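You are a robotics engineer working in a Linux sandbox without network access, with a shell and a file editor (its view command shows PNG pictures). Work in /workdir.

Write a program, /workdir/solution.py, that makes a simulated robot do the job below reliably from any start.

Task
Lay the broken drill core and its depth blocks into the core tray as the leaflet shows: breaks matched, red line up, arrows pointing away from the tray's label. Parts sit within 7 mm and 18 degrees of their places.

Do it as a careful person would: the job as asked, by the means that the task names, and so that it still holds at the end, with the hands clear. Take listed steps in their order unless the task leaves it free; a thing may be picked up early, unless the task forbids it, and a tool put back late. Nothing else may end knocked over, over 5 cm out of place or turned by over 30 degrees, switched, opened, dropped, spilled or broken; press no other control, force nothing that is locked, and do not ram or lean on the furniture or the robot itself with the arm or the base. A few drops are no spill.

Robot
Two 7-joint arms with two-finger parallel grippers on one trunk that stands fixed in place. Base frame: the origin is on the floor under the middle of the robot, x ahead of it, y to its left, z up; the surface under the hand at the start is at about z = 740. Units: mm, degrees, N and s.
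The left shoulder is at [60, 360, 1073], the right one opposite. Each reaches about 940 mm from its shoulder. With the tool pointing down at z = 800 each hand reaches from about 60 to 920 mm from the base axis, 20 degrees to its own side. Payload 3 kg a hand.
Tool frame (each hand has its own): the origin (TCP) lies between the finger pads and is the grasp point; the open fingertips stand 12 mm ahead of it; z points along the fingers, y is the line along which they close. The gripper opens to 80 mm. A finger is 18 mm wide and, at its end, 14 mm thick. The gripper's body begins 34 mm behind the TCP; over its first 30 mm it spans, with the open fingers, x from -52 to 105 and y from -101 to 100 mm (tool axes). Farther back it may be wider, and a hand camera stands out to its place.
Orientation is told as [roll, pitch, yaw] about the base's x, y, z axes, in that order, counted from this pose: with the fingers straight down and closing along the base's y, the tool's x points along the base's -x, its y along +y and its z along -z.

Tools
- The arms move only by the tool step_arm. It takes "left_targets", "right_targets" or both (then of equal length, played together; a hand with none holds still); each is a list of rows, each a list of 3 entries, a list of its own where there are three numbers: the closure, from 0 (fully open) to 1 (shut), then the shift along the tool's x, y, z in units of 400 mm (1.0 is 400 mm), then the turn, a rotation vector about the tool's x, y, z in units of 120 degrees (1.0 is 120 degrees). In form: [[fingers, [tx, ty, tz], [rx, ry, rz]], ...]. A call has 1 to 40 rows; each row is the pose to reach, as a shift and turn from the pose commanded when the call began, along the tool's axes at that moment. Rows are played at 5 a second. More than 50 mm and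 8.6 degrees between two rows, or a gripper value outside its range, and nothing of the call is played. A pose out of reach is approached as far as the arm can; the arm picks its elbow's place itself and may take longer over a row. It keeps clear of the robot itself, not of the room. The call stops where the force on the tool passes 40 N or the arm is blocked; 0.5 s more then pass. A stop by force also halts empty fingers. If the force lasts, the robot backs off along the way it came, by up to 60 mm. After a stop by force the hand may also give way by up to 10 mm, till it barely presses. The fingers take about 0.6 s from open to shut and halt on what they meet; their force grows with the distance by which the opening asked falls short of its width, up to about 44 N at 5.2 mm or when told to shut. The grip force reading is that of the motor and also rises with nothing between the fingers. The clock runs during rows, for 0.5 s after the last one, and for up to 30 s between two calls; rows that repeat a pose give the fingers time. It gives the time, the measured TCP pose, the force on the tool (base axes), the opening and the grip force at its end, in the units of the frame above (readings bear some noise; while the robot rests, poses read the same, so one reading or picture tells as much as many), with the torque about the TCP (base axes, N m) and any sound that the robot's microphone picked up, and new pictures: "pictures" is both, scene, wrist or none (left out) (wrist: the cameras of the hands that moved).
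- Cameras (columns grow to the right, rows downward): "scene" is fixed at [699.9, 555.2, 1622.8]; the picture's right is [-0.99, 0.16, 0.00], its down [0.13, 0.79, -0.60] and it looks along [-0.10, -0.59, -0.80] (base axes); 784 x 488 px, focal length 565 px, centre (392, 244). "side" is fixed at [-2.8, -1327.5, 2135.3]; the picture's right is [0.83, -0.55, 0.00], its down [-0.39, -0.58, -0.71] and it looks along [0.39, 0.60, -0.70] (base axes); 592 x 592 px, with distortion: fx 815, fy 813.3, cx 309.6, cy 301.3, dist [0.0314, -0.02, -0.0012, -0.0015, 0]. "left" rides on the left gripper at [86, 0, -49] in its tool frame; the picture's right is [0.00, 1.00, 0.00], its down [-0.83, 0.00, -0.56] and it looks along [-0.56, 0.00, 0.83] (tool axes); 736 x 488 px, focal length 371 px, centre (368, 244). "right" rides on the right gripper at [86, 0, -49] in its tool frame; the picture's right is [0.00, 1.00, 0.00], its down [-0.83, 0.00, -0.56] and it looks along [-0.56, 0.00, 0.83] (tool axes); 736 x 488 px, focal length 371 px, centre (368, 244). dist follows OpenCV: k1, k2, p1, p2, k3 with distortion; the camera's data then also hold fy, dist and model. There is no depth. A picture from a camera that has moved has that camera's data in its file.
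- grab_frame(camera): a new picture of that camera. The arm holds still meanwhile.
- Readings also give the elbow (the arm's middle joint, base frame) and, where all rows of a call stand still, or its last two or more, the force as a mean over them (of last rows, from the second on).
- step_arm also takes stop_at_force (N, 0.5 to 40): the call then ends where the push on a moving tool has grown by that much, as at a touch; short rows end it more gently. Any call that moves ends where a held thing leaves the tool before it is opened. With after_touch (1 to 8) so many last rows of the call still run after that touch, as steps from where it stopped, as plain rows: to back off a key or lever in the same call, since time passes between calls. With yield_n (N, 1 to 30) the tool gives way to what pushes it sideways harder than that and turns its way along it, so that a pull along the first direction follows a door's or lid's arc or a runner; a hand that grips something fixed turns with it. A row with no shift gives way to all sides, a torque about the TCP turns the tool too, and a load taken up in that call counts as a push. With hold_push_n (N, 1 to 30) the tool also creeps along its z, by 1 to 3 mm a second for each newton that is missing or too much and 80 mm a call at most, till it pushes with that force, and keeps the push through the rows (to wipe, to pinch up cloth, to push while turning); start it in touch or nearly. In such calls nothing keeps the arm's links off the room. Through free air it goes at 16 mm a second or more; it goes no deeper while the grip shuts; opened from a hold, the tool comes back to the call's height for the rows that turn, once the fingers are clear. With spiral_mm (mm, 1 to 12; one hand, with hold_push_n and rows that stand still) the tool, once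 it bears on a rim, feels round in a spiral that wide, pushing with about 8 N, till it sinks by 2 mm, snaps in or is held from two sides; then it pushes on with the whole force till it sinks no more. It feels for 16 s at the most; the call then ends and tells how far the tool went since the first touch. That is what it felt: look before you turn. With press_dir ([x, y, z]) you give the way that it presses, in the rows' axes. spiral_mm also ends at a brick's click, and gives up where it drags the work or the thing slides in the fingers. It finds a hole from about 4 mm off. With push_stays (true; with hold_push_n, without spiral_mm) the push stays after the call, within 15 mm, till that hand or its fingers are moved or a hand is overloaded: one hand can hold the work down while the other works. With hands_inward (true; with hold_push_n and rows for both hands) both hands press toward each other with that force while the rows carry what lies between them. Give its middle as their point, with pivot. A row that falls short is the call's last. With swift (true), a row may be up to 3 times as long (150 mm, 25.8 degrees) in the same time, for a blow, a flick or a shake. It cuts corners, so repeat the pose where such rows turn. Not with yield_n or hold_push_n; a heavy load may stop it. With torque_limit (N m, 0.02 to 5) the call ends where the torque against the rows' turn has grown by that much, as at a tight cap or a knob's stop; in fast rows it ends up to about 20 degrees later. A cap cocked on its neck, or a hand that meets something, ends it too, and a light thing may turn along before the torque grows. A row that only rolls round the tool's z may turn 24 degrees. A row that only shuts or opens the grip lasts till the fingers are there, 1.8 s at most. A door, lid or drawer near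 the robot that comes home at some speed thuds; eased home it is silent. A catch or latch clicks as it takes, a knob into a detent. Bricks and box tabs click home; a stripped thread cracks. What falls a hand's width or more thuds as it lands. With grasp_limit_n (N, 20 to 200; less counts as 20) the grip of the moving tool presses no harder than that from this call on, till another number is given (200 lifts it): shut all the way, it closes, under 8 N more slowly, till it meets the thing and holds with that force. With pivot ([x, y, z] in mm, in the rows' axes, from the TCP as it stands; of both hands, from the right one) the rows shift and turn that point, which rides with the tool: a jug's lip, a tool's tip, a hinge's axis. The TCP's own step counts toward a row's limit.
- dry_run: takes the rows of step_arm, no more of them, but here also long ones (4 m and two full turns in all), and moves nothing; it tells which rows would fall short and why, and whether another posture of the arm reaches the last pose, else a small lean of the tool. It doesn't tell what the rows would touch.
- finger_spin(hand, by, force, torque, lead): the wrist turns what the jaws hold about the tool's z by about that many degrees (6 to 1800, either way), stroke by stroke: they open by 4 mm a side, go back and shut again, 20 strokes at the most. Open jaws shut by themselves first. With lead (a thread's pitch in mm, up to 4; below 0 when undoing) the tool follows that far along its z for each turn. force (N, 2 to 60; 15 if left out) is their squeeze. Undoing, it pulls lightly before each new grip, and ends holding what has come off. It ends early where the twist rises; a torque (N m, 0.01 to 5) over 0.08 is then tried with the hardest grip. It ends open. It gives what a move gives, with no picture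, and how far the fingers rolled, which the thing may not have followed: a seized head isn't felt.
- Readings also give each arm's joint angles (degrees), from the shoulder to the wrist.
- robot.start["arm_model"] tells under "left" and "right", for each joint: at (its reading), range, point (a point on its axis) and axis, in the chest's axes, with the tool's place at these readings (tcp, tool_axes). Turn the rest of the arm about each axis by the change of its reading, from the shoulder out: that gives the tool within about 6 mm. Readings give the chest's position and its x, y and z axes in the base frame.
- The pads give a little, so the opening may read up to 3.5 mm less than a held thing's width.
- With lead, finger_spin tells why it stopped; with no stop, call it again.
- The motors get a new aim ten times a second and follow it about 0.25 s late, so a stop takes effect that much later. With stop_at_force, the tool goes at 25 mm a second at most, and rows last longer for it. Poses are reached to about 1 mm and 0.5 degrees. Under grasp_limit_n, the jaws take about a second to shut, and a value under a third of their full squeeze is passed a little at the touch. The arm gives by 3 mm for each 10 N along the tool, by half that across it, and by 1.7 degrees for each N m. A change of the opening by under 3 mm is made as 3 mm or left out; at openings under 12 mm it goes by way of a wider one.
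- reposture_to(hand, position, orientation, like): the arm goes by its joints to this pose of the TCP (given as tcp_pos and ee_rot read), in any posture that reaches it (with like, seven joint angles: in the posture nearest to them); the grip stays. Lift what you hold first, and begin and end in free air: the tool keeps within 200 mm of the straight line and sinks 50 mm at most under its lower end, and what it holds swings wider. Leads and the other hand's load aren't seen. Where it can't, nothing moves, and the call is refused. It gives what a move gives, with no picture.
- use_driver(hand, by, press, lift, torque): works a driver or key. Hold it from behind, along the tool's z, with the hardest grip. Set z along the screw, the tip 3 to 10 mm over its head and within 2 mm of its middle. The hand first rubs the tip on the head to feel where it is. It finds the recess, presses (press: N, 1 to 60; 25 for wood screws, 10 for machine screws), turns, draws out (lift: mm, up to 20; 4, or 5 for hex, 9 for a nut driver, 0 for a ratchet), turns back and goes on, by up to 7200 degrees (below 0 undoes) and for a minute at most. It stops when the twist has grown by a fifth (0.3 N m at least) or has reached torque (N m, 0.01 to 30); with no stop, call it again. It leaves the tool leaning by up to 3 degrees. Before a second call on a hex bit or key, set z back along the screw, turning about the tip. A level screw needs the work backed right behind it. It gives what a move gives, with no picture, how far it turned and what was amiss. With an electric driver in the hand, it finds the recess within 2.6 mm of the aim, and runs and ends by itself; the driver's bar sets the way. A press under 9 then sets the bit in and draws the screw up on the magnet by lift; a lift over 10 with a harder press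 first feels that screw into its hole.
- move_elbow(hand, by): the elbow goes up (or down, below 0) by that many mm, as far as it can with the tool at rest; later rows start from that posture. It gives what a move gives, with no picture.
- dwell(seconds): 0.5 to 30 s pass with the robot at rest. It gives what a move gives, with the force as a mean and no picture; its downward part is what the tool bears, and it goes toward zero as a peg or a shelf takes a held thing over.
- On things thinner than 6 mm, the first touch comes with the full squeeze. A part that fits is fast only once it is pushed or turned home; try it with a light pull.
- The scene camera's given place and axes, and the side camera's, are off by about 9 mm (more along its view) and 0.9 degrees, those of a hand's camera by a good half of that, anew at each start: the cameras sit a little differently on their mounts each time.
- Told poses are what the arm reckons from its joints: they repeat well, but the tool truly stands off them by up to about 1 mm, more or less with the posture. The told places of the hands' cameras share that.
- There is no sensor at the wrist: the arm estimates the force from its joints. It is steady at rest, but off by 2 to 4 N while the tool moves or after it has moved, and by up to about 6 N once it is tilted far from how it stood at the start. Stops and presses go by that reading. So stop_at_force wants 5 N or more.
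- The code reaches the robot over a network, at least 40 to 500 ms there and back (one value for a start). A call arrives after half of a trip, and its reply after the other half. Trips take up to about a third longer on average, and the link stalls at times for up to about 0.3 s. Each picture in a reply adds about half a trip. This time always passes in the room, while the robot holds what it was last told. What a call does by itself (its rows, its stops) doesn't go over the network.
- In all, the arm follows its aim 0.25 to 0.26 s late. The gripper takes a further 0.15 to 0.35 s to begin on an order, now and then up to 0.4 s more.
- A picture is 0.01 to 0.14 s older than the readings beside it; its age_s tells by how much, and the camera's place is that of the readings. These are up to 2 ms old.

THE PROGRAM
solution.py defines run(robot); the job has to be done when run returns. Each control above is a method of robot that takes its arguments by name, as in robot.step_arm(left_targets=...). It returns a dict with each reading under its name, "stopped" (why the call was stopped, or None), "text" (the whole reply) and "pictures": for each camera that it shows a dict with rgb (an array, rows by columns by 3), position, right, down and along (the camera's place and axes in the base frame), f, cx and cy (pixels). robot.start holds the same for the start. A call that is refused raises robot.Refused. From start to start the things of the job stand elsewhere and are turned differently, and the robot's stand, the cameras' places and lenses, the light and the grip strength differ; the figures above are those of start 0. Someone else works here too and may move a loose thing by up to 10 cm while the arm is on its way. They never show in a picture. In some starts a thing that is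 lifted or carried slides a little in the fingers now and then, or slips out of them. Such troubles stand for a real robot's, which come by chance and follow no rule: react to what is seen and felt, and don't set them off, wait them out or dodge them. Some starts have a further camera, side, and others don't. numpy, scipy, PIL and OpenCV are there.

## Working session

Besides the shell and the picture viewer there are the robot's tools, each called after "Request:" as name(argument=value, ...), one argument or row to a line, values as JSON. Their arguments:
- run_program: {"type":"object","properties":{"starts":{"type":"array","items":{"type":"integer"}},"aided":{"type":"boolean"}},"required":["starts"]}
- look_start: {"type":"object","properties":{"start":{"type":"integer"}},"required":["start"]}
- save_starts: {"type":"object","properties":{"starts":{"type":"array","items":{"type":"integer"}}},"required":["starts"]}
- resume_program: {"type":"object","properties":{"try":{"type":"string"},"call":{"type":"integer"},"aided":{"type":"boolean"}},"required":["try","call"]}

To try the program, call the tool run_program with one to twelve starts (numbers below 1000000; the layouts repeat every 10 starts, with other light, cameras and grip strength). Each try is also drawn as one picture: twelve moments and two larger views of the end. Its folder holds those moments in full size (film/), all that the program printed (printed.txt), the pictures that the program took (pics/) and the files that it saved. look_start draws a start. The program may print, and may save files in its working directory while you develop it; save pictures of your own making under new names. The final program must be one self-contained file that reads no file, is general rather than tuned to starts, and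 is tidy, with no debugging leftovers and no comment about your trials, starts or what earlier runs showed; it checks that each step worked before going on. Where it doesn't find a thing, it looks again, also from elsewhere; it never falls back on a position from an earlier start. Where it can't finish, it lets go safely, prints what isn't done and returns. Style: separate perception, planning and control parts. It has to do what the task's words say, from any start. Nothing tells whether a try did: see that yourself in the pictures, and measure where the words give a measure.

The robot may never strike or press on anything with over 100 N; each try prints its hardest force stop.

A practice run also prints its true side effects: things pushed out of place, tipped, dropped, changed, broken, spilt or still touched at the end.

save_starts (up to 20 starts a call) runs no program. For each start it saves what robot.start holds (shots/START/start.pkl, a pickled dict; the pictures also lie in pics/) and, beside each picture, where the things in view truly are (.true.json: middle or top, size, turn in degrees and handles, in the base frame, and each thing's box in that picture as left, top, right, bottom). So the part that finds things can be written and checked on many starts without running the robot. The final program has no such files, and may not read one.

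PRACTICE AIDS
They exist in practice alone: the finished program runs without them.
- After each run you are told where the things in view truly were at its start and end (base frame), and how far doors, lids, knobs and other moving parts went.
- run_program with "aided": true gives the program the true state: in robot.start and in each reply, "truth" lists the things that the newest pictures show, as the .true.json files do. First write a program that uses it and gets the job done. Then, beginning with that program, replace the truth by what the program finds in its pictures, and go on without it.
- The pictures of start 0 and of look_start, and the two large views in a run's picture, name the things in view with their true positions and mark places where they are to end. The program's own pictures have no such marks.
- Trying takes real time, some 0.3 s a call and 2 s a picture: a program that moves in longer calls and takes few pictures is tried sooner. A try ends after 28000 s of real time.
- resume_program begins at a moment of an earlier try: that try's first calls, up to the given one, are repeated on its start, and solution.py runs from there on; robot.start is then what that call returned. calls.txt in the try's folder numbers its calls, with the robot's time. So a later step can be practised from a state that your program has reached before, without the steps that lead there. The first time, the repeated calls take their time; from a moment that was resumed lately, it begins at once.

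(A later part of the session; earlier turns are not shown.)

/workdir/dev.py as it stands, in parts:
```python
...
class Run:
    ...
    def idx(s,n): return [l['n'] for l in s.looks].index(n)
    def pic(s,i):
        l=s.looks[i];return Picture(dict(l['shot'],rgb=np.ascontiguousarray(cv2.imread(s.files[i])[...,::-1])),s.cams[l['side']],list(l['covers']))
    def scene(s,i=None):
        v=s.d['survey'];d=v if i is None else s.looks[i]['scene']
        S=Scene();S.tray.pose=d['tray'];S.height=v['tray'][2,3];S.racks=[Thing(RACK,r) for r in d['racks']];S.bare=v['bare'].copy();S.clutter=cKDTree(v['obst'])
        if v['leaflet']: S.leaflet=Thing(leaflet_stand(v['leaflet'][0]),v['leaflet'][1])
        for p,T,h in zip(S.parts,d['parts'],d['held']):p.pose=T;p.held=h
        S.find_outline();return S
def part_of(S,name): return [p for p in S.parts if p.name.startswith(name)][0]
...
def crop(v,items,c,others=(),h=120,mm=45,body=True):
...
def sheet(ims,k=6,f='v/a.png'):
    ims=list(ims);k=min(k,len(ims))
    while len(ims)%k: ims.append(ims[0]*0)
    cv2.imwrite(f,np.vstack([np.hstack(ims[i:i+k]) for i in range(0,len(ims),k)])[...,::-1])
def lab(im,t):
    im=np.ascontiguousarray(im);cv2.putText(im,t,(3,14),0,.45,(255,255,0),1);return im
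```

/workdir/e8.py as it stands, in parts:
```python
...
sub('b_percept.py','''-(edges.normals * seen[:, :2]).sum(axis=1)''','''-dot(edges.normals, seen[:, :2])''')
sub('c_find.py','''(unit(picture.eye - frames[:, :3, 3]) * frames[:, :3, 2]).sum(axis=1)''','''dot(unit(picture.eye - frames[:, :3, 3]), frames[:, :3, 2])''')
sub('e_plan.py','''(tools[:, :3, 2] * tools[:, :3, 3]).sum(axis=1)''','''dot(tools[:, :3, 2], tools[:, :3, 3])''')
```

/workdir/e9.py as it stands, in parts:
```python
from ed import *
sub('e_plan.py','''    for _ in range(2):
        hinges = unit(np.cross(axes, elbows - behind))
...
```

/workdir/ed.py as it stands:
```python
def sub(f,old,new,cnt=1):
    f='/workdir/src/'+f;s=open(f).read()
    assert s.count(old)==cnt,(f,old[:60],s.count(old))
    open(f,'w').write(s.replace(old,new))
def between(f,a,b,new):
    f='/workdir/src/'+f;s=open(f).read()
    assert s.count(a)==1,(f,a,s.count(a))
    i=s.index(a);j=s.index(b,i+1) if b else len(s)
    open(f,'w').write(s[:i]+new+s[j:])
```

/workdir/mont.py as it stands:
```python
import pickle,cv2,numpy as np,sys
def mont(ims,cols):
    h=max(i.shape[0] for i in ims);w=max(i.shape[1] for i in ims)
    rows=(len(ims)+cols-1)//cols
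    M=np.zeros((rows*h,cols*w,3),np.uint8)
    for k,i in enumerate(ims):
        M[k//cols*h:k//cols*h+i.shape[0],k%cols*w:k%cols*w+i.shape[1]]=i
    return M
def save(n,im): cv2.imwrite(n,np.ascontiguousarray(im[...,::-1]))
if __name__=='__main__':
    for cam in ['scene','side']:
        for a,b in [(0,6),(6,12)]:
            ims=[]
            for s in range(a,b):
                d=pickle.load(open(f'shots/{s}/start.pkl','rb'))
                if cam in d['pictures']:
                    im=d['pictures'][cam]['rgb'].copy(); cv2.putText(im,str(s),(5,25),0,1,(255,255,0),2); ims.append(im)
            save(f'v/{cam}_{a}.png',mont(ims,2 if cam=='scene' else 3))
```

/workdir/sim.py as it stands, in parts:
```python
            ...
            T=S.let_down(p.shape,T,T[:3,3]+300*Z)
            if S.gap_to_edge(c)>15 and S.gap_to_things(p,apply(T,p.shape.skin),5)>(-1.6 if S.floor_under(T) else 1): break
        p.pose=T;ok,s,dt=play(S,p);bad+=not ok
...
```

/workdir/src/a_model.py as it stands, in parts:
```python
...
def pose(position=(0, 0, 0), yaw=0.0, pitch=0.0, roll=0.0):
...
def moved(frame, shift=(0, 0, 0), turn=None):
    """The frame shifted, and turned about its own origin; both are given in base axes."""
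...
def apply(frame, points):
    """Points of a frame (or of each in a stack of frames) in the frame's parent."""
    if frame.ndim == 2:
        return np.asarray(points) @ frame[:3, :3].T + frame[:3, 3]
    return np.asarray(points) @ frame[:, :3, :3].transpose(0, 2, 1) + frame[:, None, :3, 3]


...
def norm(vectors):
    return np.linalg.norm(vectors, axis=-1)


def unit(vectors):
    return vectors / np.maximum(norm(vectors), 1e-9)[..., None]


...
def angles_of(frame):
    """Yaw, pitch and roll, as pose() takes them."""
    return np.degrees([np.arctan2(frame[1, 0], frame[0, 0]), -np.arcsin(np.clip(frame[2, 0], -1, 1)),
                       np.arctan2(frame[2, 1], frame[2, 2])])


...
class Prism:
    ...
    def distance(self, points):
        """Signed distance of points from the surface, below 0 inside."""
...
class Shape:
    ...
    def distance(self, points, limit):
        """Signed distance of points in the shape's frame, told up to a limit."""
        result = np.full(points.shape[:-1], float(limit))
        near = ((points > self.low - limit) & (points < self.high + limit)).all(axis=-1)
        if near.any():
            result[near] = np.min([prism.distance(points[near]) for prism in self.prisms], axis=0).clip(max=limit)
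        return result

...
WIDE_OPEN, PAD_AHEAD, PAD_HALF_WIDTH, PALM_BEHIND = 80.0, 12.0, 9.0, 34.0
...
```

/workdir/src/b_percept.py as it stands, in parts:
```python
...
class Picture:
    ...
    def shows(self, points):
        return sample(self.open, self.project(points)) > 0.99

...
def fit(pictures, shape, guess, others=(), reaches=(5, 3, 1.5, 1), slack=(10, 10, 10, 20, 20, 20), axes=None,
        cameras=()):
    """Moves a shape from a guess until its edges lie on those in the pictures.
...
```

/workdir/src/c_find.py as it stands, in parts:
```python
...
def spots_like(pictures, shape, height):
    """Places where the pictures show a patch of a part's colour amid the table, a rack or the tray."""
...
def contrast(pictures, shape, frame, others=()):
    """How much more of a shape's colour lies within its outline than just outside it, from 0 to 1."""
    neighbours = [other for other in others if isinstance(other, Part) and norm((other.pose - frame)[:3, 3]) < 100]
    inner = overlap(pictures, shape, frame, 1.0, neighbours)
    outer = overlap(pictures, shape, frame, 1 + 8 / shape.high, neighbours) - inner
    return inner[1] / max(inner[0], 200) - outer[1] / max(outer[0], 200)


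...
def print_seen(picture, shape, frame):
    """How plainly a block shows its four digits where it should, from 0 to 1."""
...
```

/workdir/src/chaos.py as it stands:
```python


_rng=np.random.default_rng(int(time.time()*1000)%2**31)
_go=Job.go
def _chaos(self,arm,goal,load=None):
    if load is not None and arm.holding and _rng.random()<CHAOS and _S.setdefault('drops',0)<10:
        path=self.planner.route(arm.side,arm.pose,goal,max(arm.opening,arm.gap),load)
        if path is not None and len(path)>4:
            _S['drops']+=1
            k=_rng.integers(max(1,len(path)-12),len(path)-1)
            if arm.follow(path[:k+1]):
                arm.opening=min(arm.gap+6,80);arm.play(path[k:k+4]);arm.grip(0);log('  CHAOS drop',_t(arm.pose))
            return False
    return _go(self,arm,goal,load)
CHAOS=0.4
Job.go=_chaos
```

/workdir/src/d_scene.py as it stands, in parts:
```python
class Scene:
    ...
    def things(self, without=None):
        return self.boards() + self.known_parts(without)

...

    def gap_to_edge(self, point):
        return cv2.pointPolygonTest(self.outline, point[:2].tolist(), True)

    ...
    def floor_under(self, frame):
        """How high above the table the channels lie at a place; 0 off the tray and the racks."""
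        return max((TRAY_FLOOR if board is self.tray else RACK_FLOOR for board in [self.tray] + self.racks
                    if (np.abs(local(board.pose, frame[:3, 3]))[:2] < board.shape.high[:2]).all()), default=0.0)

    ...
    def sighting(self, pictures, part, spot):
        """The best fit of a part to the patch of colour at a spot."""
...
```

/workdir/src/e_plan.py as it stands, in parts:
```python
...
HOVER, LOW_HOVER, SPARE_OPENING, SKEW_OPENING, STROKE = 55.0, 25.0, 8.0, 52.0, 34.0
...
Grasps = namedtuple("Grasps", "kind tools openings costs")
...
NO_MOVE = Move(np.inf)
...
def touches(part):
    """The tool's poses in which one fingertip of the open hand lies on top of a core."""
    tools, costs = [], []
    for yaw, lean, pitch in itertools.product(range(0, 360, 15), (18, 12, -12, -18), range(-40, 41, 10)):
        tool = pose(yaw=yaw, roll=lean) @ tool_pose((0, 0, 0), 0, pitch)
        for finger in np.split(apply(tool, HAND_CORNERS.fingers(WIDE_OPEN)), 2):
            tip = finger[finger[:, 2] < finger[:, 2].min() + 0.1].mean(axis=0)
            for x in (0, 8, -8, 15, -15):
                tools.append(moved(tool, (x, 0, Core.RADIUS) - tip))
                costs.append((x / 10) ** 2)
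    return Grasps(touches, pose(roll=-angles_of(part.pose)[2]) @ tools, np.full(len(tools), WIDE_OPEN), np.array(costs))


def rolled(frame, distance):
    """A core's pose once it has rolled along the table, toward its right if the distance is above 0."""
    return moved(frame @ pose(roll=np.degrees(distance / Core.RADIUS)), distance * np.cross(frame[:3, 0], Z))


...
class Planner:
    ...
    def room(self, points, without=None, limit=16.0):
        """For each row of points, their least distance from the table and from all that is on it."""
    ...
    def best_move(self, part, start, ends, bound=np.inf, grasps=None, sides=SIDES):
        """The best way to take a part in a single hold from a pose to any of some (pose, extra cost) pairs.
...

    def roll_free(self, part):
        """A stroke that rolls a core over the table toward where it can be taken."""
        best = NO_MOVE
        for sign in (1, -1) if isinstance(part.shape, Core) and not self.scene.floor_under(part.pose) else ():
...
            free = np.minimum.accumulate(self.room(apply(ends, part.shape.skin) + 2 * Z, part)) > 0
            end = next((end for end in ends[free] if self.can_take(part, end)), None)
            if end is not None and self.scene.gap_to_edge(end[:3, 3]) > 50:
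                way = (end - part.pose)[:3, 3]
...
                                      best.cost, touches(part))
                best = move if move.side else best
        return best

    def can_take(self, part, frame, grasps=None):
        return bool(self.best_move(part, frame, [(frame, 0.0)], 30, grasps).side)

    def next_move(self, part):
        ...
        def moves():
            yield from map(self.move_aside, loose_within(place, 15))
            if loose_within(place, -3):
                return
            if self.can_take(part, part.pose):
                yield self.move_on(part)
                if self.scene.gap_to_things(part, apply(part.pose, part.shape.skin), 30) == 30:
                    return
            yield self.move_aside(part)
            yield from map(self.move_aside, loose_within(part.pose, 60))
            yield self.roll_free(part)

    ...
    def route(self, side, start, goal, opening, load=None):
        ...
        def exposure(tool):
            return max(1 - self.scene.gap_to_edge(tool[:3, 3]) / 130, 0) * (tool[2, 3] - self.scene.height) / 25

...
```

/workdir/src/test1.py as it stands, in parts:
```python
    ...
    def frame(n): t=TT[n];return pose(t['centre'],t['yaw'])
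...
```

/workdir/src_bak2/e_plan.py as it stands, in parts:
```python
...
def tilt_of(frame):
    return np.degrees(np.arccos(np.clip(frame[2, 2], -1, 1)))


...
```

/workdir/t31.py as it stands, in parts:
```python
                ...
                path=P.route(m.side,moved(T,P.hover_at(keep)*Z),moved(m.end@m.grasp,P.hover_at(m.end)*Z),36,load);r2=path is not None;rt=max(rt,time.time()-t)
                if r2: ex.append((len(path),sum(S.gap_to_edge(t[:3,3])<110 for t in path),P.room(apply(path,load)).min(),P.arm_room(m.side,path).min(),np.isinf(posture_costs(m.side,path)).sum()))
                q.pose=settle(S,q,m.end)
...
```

```bash
cd /workdir && cat > t34.py <<'E'
from dev import *
R=Run('016_start23');ims=[]
def detail(v,p,T,S):
    o=S.things(p);f=fit([v],p.shape,T,o,reaches=(1,));return 'e%.2f c%.2f p%.1f'%(f.score,contrast([v],p.shape,T,o),print_seen(v,p.shape,T))
for n in (612,733,765,771,785,794):
    i=R.idx(n);S=R.scene(i);p=part_of(S,'white');T=R.looks[i+1]['scene']['parts'][-1];v=R.pic(i)
    ims.append(lab(crop(v,[(p.shape,T)],T[:3,3],h=100),detail(v,p,T,S)))
c=np.array([557,332,750.]);k=0
for i,l in enumerate(R.looks):
    if 100<l['n']<900:
        v=R.pic(i)
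        if v.shows(c[None])[0] and norm(v.eye-c)<420:
            S=R.scene(i);p=part_of(S,'white');p.pose=None;sp=[s for s in spots_like([v],p.shape,S.height) if norm(s-c)<40]
            f=S.sighting([v],p,c);print(l['n'],'%.0f'%norm(v.eye-c),len(sp),'%.2f'%f.score,R.looks[i]['scene']['parts'][-1] is not None)
            if k<6: ims.append(lab(crop(v,[(p.shape,f.pose)],c,h=100),'%d '%l['n']+(detail(v,p,f.pose,S) if f.score else '')));k+=1
sheet(ims)
E
python t34.py
```

```text
251 323 1 0.00 False
287 324 1 0.00 False
587 204 1 0.00 False
763 323 1 0.00 False
848 322 1 0.00 False
896 322 1 0.00 False
```

View /workdir/v/a.png

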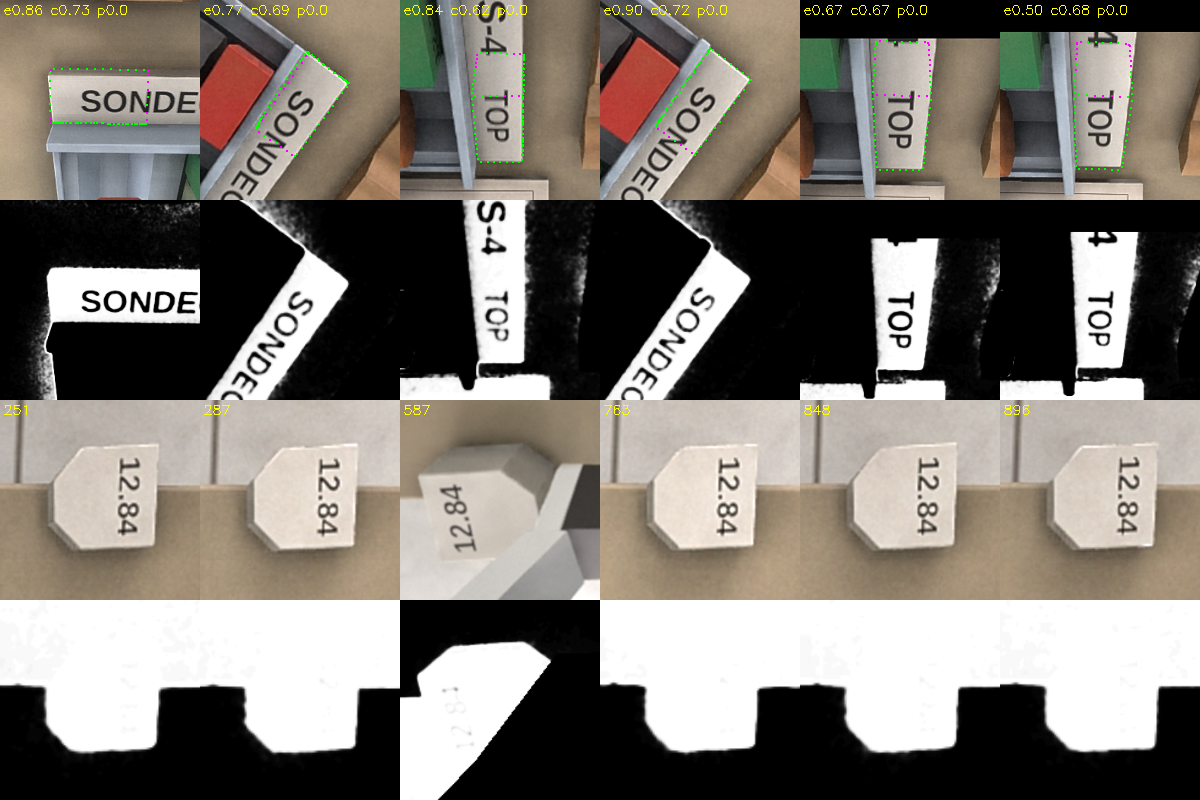

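```bash
cd /workdir && cat > e10.py <<'E'
from ed import *
sub('c_find.py','''    neighbours = [other for other in others if isinstance(other, Part) and norm((other.pose - frame)[:3, 3]) < 100]
''','''    neighbours = [other for other in others if (isinstance(other, Part) or other.shape.colour == shape.colour)
                  and other.distance(frame[None, :3, 3], 70)[0] < 70]
''')
between('e_plan.py','    def roll_free','    def can_take','''    def roll_on(self, part, most_tilt):
        """A stroke that rolls a core over the table toward where it can be taken, and lies upright enough."""
        best = NO_MOVE
        if isinstance(part.shape, Block) or self.scene.floor_under(part.pose) or abs(part.pose[2, 0]) > 0.05:
            return best
        for sign in (1, -1):
            ends = np.array([rolled(part.pose, sign * count * STROKE / 2) for count in range(1, 7)])
            free = np.minimum.accumulate(self.room(apply(ends, part.shape.skin) + 4 * Z, part)) > 2
            end = next((end for end in ends[free & (tilt_of(ends) <= most_tilt)] if self.can_take(part, end)), None)
            if end is not None and self.scene.gap_to_edge(end) > min(self.scene.gap_to_edge(part.pose) - 12, 90):
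                way = (end - part.pose)[:3, 3]
                move = self.best_move(part, part.pose, [(moved(part.pose, 0.75 * STROKE * unit(way)), norm(way))],
                                      best.cost, touches(part))
                best = move if move.side else best
        return best

''')
sub('e_plan.py','''            if self.can_take(part, part.pose):
''','''            if tilt_of(part.pose) > 45:
                yield self.roll_on(part, 30)
            if self.can_take(part, part.pose):
''')
sub('e_plan.py','''self.roll_free(part)''','''self.roll_on(part, 180)''')
sub('e_plan.py','''self.scene.gap_to_edge(tool[:3, 3])''','''self.scene.gap_to_edge(tool)''')
sub('d_scene.py','''    def gap_to_edge(self, point):
        return cv2.pointPolygonTest(self.outline, point[:2].tolist(), True)''','''    def gap_to_edge(self, frame):
        return cv2.pointPolygonTest(self.outline, frame[:2, 3].tolist(), True)''')
sub('e_plan.py','''    return Grasps(touches, pose(roll=-angles_of(part.pose)[2]) @ tools, np.full(len(tools), WIDE_OPEN), np.array(costs))''',
'''    tools = pose(roll=-angles_of(part.pose)[2]) @ tools
    return Grasps(touches, tools, np.full(len(tools), WIDE_OPEN), np.array(costs))''')
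sub('chaos.py','CHAOS=0.4','CHAOS=0.3')
sub('chaos.py',"<10:","<6:")
E
python e10.py; sed -i 's/S.gap_to_edge(c)/S.gap_to_edge(T)/' sim.py;  sed -i 's/S.gap_to_edge(t\[:3,3\])/S.gap_to_edge(t)/' t31.py; (timeout 560 python sim.py 3 core 2 > o0.txt 2>&1 &) ; timeout 560 python sim.py 4 core 2 > o1.txt 2>&1; sleep 20; cat o0.txt o1.txt
```

```text
0 long basalt  [671.  53. 776.] [-174.   -0. -162.] OK r123(552,-348 t126) roll r35(552,-331 t72) roll l18(552,-314 t18) r2 16s
0 short marl p [ 803. -453.  777.] [ 79.  -0. -36.] OK r9 0s
1 long marl pi [728. 232. 808.] [ 144.   90. -114.] OK l21(604,-168 t0) l0 4s
1 long basalt  [709. 166. 796.] [-28.  90.  71.] OK l22(604,-168 t0) l1 1s
2 short marl p [ 655. -113.  780.] [19. 90. 61.] OK r20(532,192 t0) r0 4s
2 short sandst [793. 114. 778.] [-167.   -0. -162.] OK l125(532,-124 t126) l94(544,308 t90) roll l35(544,325 t36) l23(532,-124 t0) r4 14s
3 long laterit [743. 348. 787.] [140.  90. 142.] OK l49(592,48 t36) r8 3s
3 long granite [ 617. -354.  779.] [ 53.  90. 141.] OK r21(592,40 t0) r1 1s
4 long marl pi [639. 265. 777.] [-22.  -0. -54.] OK l26(548,284 t18) l1 1s
4 long marl pi [668. 324. 777.] [-119.   -0.  -54.] OK l27(548,284 t18) l1 1s
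5 short lateri [ 744. -305.  774.] [ 178.   -0. -144.] OK r107(552,-324 t108) roll l35(552,-307 t54) roll l18(552,-290 t0) r4 7s
5 long sandsto [ 690. -619.  802.] [-158.   90. -174.] OK r25(540,-12 t0) r4 4s
6 short marl p [ 739. -269.  786.] [-167.   90. -114.] OK r22(536,-40 t0) r0 5s
6 short limest [ 645. -143.  784.] [  28.   90. -130.] OK r20(536,-40 t0) r0 5s
7 long sandsto [ 561. -451.  783.] [ 97.  90. -14.] OK r24(568,-200 t0) r4 4s
7 short granit [729. 170. 777.] [ 4. -0. 90.] OK l62(540,92 t54) roll l18(540,109 t0) r1 6s
8 short limest [569.  58. 768.] [ 76.  90. 156.] OK r20(544,180 t0) r0 5s
8 long granite [ 638. -150.  774.] [-94.  -0.   0.] OK r1 0s
9 long sandsto [ 731. -359.  802.] [-176.   90. -119.] OK r70(532,232 t54) roll l18(532,215 t0) r4 5s
9 short marl p [ 965. -346.  758.] [-123.   -0.  -18.] OK roll r42(951,-337 t36) roll r22(937,-328 t90) r77(580,96 t54) r27(532,232 t18) r1 7s
bad 0
0 short basalt [ 674. -204.  774.] [-71.  -0. 144.] OK r108(552,-348 t108) roll r35(552,-331 t54) roll l18(552,-314 t0) r1 7s
0 long limesto [ 619. -479.  805.] [-141.   90. -164.] OK r20(552,-348 t0) r0 8s
1 short sandst [ 847. -134.  785.] [-129.   90.  -21.] OK r25(604,-168 t0) r4 3s
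1 short granit [717. 319. 777.] [171.  -0. 144.] OK l107(604,-168 t108) roll l35(604,-151 t54) roll l18(604,-134 t0) r1 6s
2 long marl pi [599. 169. 810.] [ 80.  90. -83.] OK r21(532,192 t0) l0 8s
2 short sandst [848. 144. 773.] [ 84.  90. -42.] OK l25(532,-124 t0) r4 5s
3 long granite [ 627. -411.  779.] [-170.   90. -136.] OK r21(592,40 t0) r1 1s
3 short lateri [ 811. -278.  788.] [-132.   90.   32.] OK r27(592,48 t0) r5 5s
4 short basalt [ 565. -359.  771.] [40. 90. 23.] OK r21(556,64 t0) l1 1s
4 long limesto [ 694. -148.  803.] [  3.  90. 175.] OK l20(552,56 t0) r0 7s
5 short basalt [ 631. -195.  774.] [-167.   -0.  -90.] OK r62(552,-272 t54) roll l18(552,-255 t0) r1 7s
5 short basalt [ 662. -210.  778.] [ -25.   90. -106.] OK l23(552,-272 t0) r1 2s
6 long basalt  [696.  77. 804.] [ -1.  90. 137.] OK l21(536,-40 t0) l1 2s
6 long marl pi [729. -96. 806.] [142.  90.   7.] OK l19 1s
7 short marl p [ 682. -200.  774.] [  93.   -0. -108.] OK l78(548,220 t72) roll l18(548,203 t18) r1 1s
7 short lateri [ 687. -198.  788.] [-68.  90.  48.] OK r23(568,-200 t0) r3 4s
8 short basalt [646. -18. 784.] [-96.  90.  81.] OK l20 1s
8 short basalt [634.  -5. 786.] [169.  90.  38.] OK l20 1s
9 short lateri [679. -92. 784.] [-176.   90.  105.] OK l24(715,30 t0) l7 4s
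9 long laterit [757. -17. 802.] [-135.   90.  -82.] OK r24(532,232 t0) r4 4s
bad 0
```

```bash
cd /workdir && ls && ls src runs && wc -l src/*.py && cat src/a_model.py
```

```text
colstat.py
colstat2.py
colstat3.py
dev.py
e1.py
e10.py
e2.py
e3.py
e4.py
e5.py
e6.py
e7.py
e8.py
e9.py
ed.py
fit_tray.py
kin.py
lg.sh
lib0.py
mk.sh
mont.py
o0.txt
o1.txt
pics
pv.py
runs
shots
sim.py
solution.py
src
src_bak1
src_bak2
start0
t1.py
t10.py
t11.py
t12.py
t13.py
t14.py
t15.py
t16.py
t17.py
t18.py
t19.py
t2.py
t20.py
t21.py
t22.py
t23.py
t24.py
t25.py
t26.py
t27.py
t28.py
t29.py
t3.py
t30.py
t31.py
t32.py
t33.py
t34.py
t4.py
t5.py
t6.py
t7.py
t8.py
t9.py
v
runs:
002_start0
003_start9
004_start2
004_start4
005_start1
005_start3
005_start5
006_start20
006_start22
006_start24
006_start26
006_start27
006_start28
006_start29
007_start2
008_start2
009_start2
010_start4
011_start4
012_start1
012_start4
012_start9
013_start1
014_start10
014_start12
014_start13
014_start15
014_start16
014_start17
014_start18
014_start19
015_start11
015_start15
015_start16
015_start17
015_start18
015_start19
016_start21
016_start23
016_start25
016_start9
017_start1
017_start19
017_start5
017_start9

src:
a_model.py
b_percept.py
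base0.py
c_find.py
chaos.py
collect.py
d_scene.py
debug.py
e_plan.py
f_control.py
only.py
test1.py
test2.py
test3.py
   353 src/a_model.py
   247 src/b_percept.py
    57 src/base0.py
   237 src/c_find.py
    16 src/chaos.py
    27 src/collect.py
   226 src/d_scene.py
    77 src/debug.py
   439 src/e_plan.py
   339 src/f_control.py
     8 src/only.py
    32 src/test1.py
    13 src/test2.py
    23 src/test3.py
  2094 total
"""Lay a broken drill core and its depth blocks into the core tray, as the leaflet shows.

Models      the shapes of the parts, the tray, the racks and the hand, and the leaflet's plan.
Perception  calibrates the hand cameras on the tray and fits those shapes to the pictures.
Planning    picks arm, grasp and, where needed, a spot to set a part down and take it anew.
Control     moves the arms, and checks each step by sight and by feel before the next.

Lengths are in mm, angles in degrees; poses are 4 x 4 matrices in the base frame.
"""
import contextlib
import functools
import itertools
import operator
import zlib
from collections import namedtuple

import cv2
import numpy as np
from scipy import ndimage
from scipy.spatial import cKDTree
from scipy.spatial.transform import Rotation

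# ======================================================================================
# Geometry
# ======================================================================================

X, Y, Z = np.eye(3)


def pose(position=(0, 0, 0), yaw=0.0, pitch=0.0, roll=0.0):
    cy, cp, cr = np.cos(np.radians([yaw, pitch, roll]))
    sy, sp, sr = np.sin(np.radians([yaw, pitch, roll]))
    return np.array([[cy * cp, cy * sp * sr - sy * cr, cy * sp * cr + sy * sr, position[0]],
                     [sy * cp, sy * sp * sr + cy * cr, sy * sp * cr - cy * sr, position[1]],
                     [-sp, cp * sr, cp * cr, position[2]],
                     [0.0, 0.0, 0.0, 1.0]])


def moved(frame, shift=(0, 0, 0), turn=None):
    """The frame shifted, and turned about its own origin; both are given in base axes."""
    result = frame.copy()
    result[..., :3, 3] += shift
    if turn is not None:
        result[..., :3, :3] = cv2.Rodrigues(np.radians(turn))[0] @ frame[..., :3, :3]
    return result


def apply(frame, points):
    """Points of a frame (or of each in a stack of frames) in the frame's parent."""
    if frame.ndim == 2:
        return np.asarray(points) @ frame[:3, :3].T + frame[:3, 3]
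    return np.asarray(points) @ frame[:, :3, :3].transpose(0, 2, 1) + frame[:, None, :3, 3]


def local(frame, points):
    return (np.asarray(points) - frame[:3, 3]) @ frame[:3, :3]


def inverse(frame):
    return np.linalg.inv(frame)


def norm(vectors):
    return np.linalg.norm(vectors, axis=-1)


def unit(vectors):
    return vectors / np.maximum(norm(vectors), 1e-9)[..., None]


def dot(first, second):
    return (first * second).sum(axis=-1)


def bearing(vectors, zero, quarter):
    """The angles of vectors, counted from one direction toward another at right angles to it."""
    return np.degrees(np.arctan2(dot(vectors, quarter), dot(vectors, zero)))


def tilt_of(frame):
    return np.degrees(np.arccos(np.clip(frame[..., 2, 2], -1, 1)))


def turn_of(frame):
    return Rotation.from_matrix(frame[..., :3, :3]).as_rotvec(degrees=True)


def angles_of(frame):
    """Yaw, pitch and roll, as pose() takes them."""
    return np.degrees([np.arctan2(frame[1, 0], frame[0, 0]), -np.arcsin(np.clip(frame[2, 0], -1, 1)),
                       np.arctan2(frame[2, 1], frame[2, 2])])


def alike(frames, other, distance, angle):
    """Whether frames lie within a distance and an angle of another."""
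    cosines = ((frames * other)[..., :3, :3].sum(axis=(-1, -2)) - 1) / 2
    return (norm((frames - other)[..., :3, 3]) < distance) & (cosines > np.cos(np.radians(angle)))


def wrapped(angle):
    return (angle + 180.0) % 360.0 - 180.0


def thinned(points, spacing):
    return np.unique((points / spacing).round() * spacing, axis=0)


def grid(*axes):
    return np.stack(np.meshgrid(*axes, indexing="ij"), axis=-1).astype(float)


# ======================================================================================
# Models
# ======================================================================================

def edge_points(start, end, outward, spacing):
    """Rows of (point, direction, outward normal) along a straight edge."""
    start, end = np.asarray(start, float), np.asarray(end, float)
    count = max(1, round(norm(end - start) / spacing))
    rows = np.empty((count, 3, 3))
    rows[:, 0] = start + np.outer((np.arange(count) + 0.5) / count, end - start)
    rows[:, 1], rows[:, 2] = unit(end - start), outward
    return rows


class Prism:
    """An anticlockwise (y, z) profile drawn out along x, between the faces x = end + y tan(slant)."""
    CELL, BORDER = 0.5, 24

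    def __init__(self, profile, ends, slants=(0, 0), spacing=4.0, smooth=False):
        self.profile, self.ends = np.array(profile, float), np.array(ends, float)
        self.slopes = np.tan(np.radians(slants))
        rims = [np.column_stack([end + slope * self.profile[:, 0], self.profile])
                for end, slope in zip(self.ends, self.slopes)]
        self.corners = np.concatenate(rims)
        self.faces = unit(np.array([[-1, self.slopes[0], 0], [1, -self.slopes[1], 0]]))
        sides = np.roll(self.profile, -1, axis=0) - self.profile
        normals = unit(np.column_stack([np.zeros(len(sides)), sides[:, 1], -sides[:, 0]]))
        edges = [edge_points(rim[i - 1], rim[i], normals[i - 1] + face, spacing)
                 for rim, face in zip(rims, self.faces) for i in range(len(rim))]
        if not smooth:
            edges += [edge_points(rims[0][i], rims[1][i], normals[i - 1] + normals[i], spacing)
                      for i in range(len(normals))]
        self.edges = np.concatenate(edges)
        self.origin = self.profile.min(axis=0) - self.BORDER
        cells = grid(*(np.arange(low, high + self.BORDER, self.CELL)
                       for low, high in zip(self.origin, self.profile.max(axis=0))))
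        outline = self.profile.astype(np.float32)
        self.section = -np.array([[cv2.pointPolygonTest(outline, cell, True) for cell in row]
                                  for row in cells.tolist()])

    def distance(self, points):
        """Signed distance of points from the surface, below 0 inside."""
        cells = (points[..., 1:] - self.origin) / self.CELL
        inside = np.clip(cells, 0, np.array(self.section.shape) - 1)
        across = ndimage.map_coordinates(self.section, np.moveaxis(inside, -1, 0), order=1)
        across += np.abs(cells - inside).max(axis=-1) * self.CELL
        along = (points @ self.faces.T - self.ends * self.faces[:, 0]).max(axis=-1)
        return np.where((across > 0) & (along > 0), np.hypot(across, along), np.maximum(across, along))


class Shape:
    """A rigid thing of one colour, put together from prisms.

    rests are the ways in which a part lies on a table, and outlines those among them that look different.
    leanings sample the ways in which it may lie when something props it up.
    """
    mark_edges, symmetries, rests, most_turn = np.empty((0, 3, 3)), [pose()], [pose()], 100

    def __init__(self, colour, *prisms):
        self.colour, self.prisms = colour, prisms
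        self.corners = np.concatenate([prism.corners for prism in prisms])
        self.low, self.high = self.corners.min(axis=0), self.corners.max(axis=0)

    def distance(self, points, limit):
        """Signed distance of points in the shape's frame, told up to a limit."""
        result = np.full(points.shape[:-1], float(limit))
        near = ((points > self.low - limit) & (points < self.high + limit)).all(axis=-1)
        if near.any():
            result[near] = np.min([prism.distance(points[near]) for prism in self.prisms], axis=0).clip(max=limit)
        return result

    def edges(self, eye):
        return np.concatenate([prism.edges for prism in self.prisms])

    def rests_near(self, frame):
        """The ways of lying into which one grasp can turn the shape from a pose, the nearest first."""
        turns = np.degrees(np.arccos(np.clip([rest[2, :3] @ frame[2, :3] for rest in self.rests], -1, 1)))
        return [self.rests[i] for i in np.argsort(turns) if turns[i] < turns.min() + self.most_turn]


class Core(Shape):
    """A piece of core. Its arrow points along x and its red line faces z. It rests on one of its facets."""
    RADIUS, FACET = 18.0, 18
    LINE, ARROW_FOOT, ARROW_TIP, ARROW_WIDTH = 1.5, -7.0, 9.5, 8.0
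    rests = [pose((0, 0, 18), roll=roll) for roll in range(-180, 180, FACET)]
    outlines, most_turn = [pose((0, 0, 18))], 42
    leanings = [pose((0, 0, z), pitch=pitch) for z, pitch in ((50, 0), (34, 25), (38, 50), (34, 80))]

    def __init__(self, colour, length, slants):
        around = np.radians(np.arange(0, 360, 10))
        ring = self.RADIUS * np.column_stack([np.cos(around), np.sin(around)])
        super().__init__(colour, Prism(ring, (-length / 2, length / 2), slants, smooth=True))
        self.length = length
        self.skin = np.concatenate([self.corners[:36:3] * (1 - t) + self.corners[36::3] * t
                                    for t in np.linspace(0, 1, 7)])
        end, taper = length / 2 - 3, self.ARROW_WIDTH / (self.ARROW_TIP - self.ARROW_FOOT)
        half = [(-end, self.LINE), (self.ARROW_FOOT, self.LINE), (self.ARROW_FOOT, self.ARROW_WIDTH),
                (self.ARROW_TIP - self.LINE / taper, self.LINE), (end, self.LINE)]
        self.mark_edges = np.concatenate([
            edge_points((x0, side * y0, 0), (x1, side * y1, 0),
                        unit(np.array([y0 - y1, side * (x1 - x0), 0])), 4.0 if y0 == y1 else 1.5)
            for (x0, y0), (x1, y1) in zip(half, half[1:]) for side in (1, -1)])
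        top = grid(np.arange(-end, end, 1.5), np.arange(-6, 7, 1.5), [0]).reshape(-1, 3)
        spread = np.where(top[:, 0] > self.ARROW_FOOT, (self.ARROW_TIP - top[:, 0]) * taper, 0)
        self.mark = top[np.abs(top[:, 1]) < np.maximum(spread, 1)]
        for points in (self.mark, self.mark_edges[:, 0]):
            points[:, 2] = np.sqrt((self.RADIUS + 0.4) ** 2 - points[:, 1] ** 2)

    def edges(self, eye):
        towards = np.arctan2(eye[2], eye[1])
        aside = np.arccos(self.RADIUS / max(norm(eye[1:]), self.RADIUS))
        prism, flanks = self.prisms[0], []
        for angle in (towards - aside, towards + aside):
            normal = np.array([0, np.cos(angle), np.sin(angle)])
            start, end = (self.RADIUS * normal + x * X for x in prism.ends + prism.slopes * self.RADIUS * normal[1])
            flanks.append(edge_points(start, end, normal, 3.0))
        return np.concatenate([prism.edges] + flanks)


class Block(Shape):
    """A depth block: thin along x, with its lower corners cut to fit a channel. Both faces bear the depth."""
    symmetries = [pose(), pose(yaw=180)]
    rests = [pose((0, 0, 20)), pose((0, 0, 20), roll=180), pose((0, 0, 10), pitch=90), pose((0, 0, 10), pitch=-90),
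             *(pose((0, 0, z), roll=sign * roll) for z, roll in ((18.5, 90), (19.5, 46)) for sign in (1, -1))]
    outlines = rests[:3] + rests[4::2]
    leanings = [pose((0, 0, 26), 0, pitch, roll) for pitch in (0, 30, -30, 60, -60)
                for roll in range(0, 181, max(abs(pitch), 36))] + [pose((0, 0, 50), pitch=90)]

    def __init__(self, colour):
        profile = [(-7.4, -20), (7.4, -20), (18.1, -9), (18.1, 19.9), (-18.1, 19.9), (-18.1, -9)]
        super().__init__(colour, Prism(profile, (-9.8, 9.8), spacing=3.0))
        self.skin = np.concatenate([self.corners, self.prisms[0].edges[::3, 0]])


def box(low, high, spacing=8.0):
    return Prism([low[1:], (high[1], low[2]), high[1:], (low[1], high[2])], (low[0], high[0]), spacing=spacing)


def channelled(half_length, half_width, pitch, floor, rim=()):
    """A board with three channels along x. rim is the outer end of its top's profile."""
    channel = [(20.5, floor + 12), (8.5, floor), (-8.5, floor), (-20.5, floor + 12)]
    rim = list(rim) or [(half_width, floor + 12)]
    top = [(middle + y, z) for middle in (pitch, 0, -pitch) for y, z in channel]
    profile = [(-half_width, 0), (half_width, 0)] + rim + top + [(-y, z) for y, z in reversed(rim)]
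    return Prism(profile, (-half_length, half_length), spacing=14.0)


TABLE_HEIGHT, LEAFLET_HEIGHT, LEAFLET_SLOPE = 740.0, 290.0, 60.0

# The tray's frame lies on the table under its middle; x points away from the label.
TRAY_END, TRAY_PITCH, TRAY_FLOOR = 154.5, 58.0, 5.0
TRAY = Shape("tray", channelled(TRAY_END, 91, TRAY_PITCH, TRAY_FLOOR, [(91, 19.5), (87, 19.5), (87, 17)]),
             box((-TRAY_END - 5, -91, 0), (-TRAY_END, 91, 32), 5), box((TRAY_END, -91, 0), (TRAY_END + 5, 91, 32), 5))
LABEL = Shape("pale", box((-185, -91, 0), (-TRAY_END - 5, 91, 5)))
RACK_END, RACK_PITCH, RACK_FLOOR = 112.5, 68.0, 8.0
RACK = Shape("wood", channelled(RACK_END, 102, RACK_PITCH, RACK_FLOOR))

# The leaflet's steps: one channel each, filled from the label on. A part is given with the
# x of its middle in the tray; a core with its length and its breaks' slants.
LEAFLET = [
    (TRAY_PITCH, [("yellow depth block", -142.5, Block("yellow")),
                  ("short laterite piece", -103.0, Core("laterite", 56.5, (0, 20))),
                  ("long laterite piece", -30.6, Core("laterite", 83.0, (20, -15))),
                  ("short sandstone piece", 38.0, Core("sandstone", 48.7, (-15, 25))),
                  ("long sandstone piece", 108.2, Core("sandstone", 86.5, (25, 0)))]),
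    (0.0, [("green depth block", -142.5, Block("green")),
           ("long marl piece", -88.7, Core("marl", 84.2, (0, -24))),
           ("short marl piece", -17.5, Core("marl", 52.5, (-24, 14))),
           ("long limestone piece", 52.1, Core("pale", 80.5, (14, -20))),
           ("short limestone piece", 123.4, Core("pale", 56.5, (-20, 0)))]),
    (-TRAY_PITCH, [("red depth block", -142.5, Block("red")),
                   ("short basalt piece", -105.4, Core("basalt", 50.7, (0, 18))),
                   ("long basalt piece", -39.3, Core("basalt", 76.4, (18, -25))),
                   ("short granite piece", 25.8, Core("granite", 48.4, (-25, -8))),
                   ("long granite piece", 91.5, Core("granite", 76.6, (-8, 0))),
                   ("white depth block", 141.8, Block("pale"))]),
]


def leaflet_stand(ends):
    """The room that a leaflet's sloping board and its stand take; y points away from the reader."""
    back = LEAFLET_HEIGHT / np.tan(np.radians(LEAFLET_SLOPE))
    return Shape("pale", Prism([(0, 0), (back, 0), (back, LEAFLET_HEIGHT)], ends))


def box_skin(low, high, spacing):
    points = grid(*(np.linspace(a, b, int(np.ceil((b - a) / spacing)) + 1) for a, b in zip(low, high))).reshape(-1, 3)
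    return points[((points == low) | (points == high)).any(axis=1)]


# The robot. The boxes are given in the tool's frame, a finger's from its pad outward.
SIDES = {"left": 1, "right": -1}
SHOULDERS = {side: np.array([60.0, 360.0 * sign, 1073.0]) for side, sign in SIDES.items()}
UPPER_ARM, FOREARM, WRIST_BEHIND, WRIST_ASIDE = 326.6, 392.8, 207.0, 88.0
HOME_PLACE, HOME_JOINTS = (340, 430, 1060), (14, -49, 0, 162, 0, 67, 14)
FINGERS_DOWN = np.diag([-1.0, 1.0, -1.0, 1.0])
CAMERA_PLACE, CAMERA_AIM = np.array([86.0, 0.0, -49.0]), np.array([-0.41, 0.0, 0.91])
WIDE_OPEN, PAD_AHEAD, PAD_HALF_WIDTH, PALM_BEHIND = 80.0, 12.0, 9.0, 34.0
FINGER_BOXES = [((-9, 0, -7), (9, 14.5, 12), 5), ((-10, 4, -20), (10, 21, -12), 10), ((-11, 10, -34), (11, 27, -26), 11)]
BODY_BOXES = [((-21, -94, -45), (21, 94, -34), 12), ((-23, -101, -100), (23, 101, -45), 16),
              ((-32, -45, -126), (32, 45, -50), 22), ((-53, -16, -85), (107, 16, -38), 16)]


class Hand:
    """Points on the hand's skin, spaced more or less widely."""

    def __init__(self, coarseness):
        self.finger, self.body = (np.concatenate([box_skin(low, high, coarseness * step) for low, high, step in boxes])
                                  for boxes in (FINGER_BOXES, BODY_BOXES))

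    def fingers(self, openings):
        finger = self.finger + np.multiply.outer(openings, Y[None] / 2)
        return np.concatenate([finger, finger * [1, -1, 1]], axis=-2)


HAND, ROUGH_HAND, HAND_CORNERS = Hand(1), Hand(1.7), Hand(100)


def tool_pose(position, yaw=0.0, pitch=0.0):
    return pose(position, yaw, pitch) @ FINGERS_DOWN


class Thing:
    """A shape, and where it was last seen (None where that isn't known)."""

    def __init__(self, shape, frame=None):
        self.shape, self.pose = shape, frame

    def distance(self, points, limit):
        return self.shape.distance(local(self.pose, points), limit)


class Part(Thing):
    """A thing with a place in the tray's frame. While it is missing, clues are the poses where it may be."""

    def __init__(self, name, shape, place):
        super().__init__(shape)
        self.name, self.place = name, place
        self.held, self.clues = False, []

    def lose(self):
        self.pose, self.clues = None, [self.pose]
```

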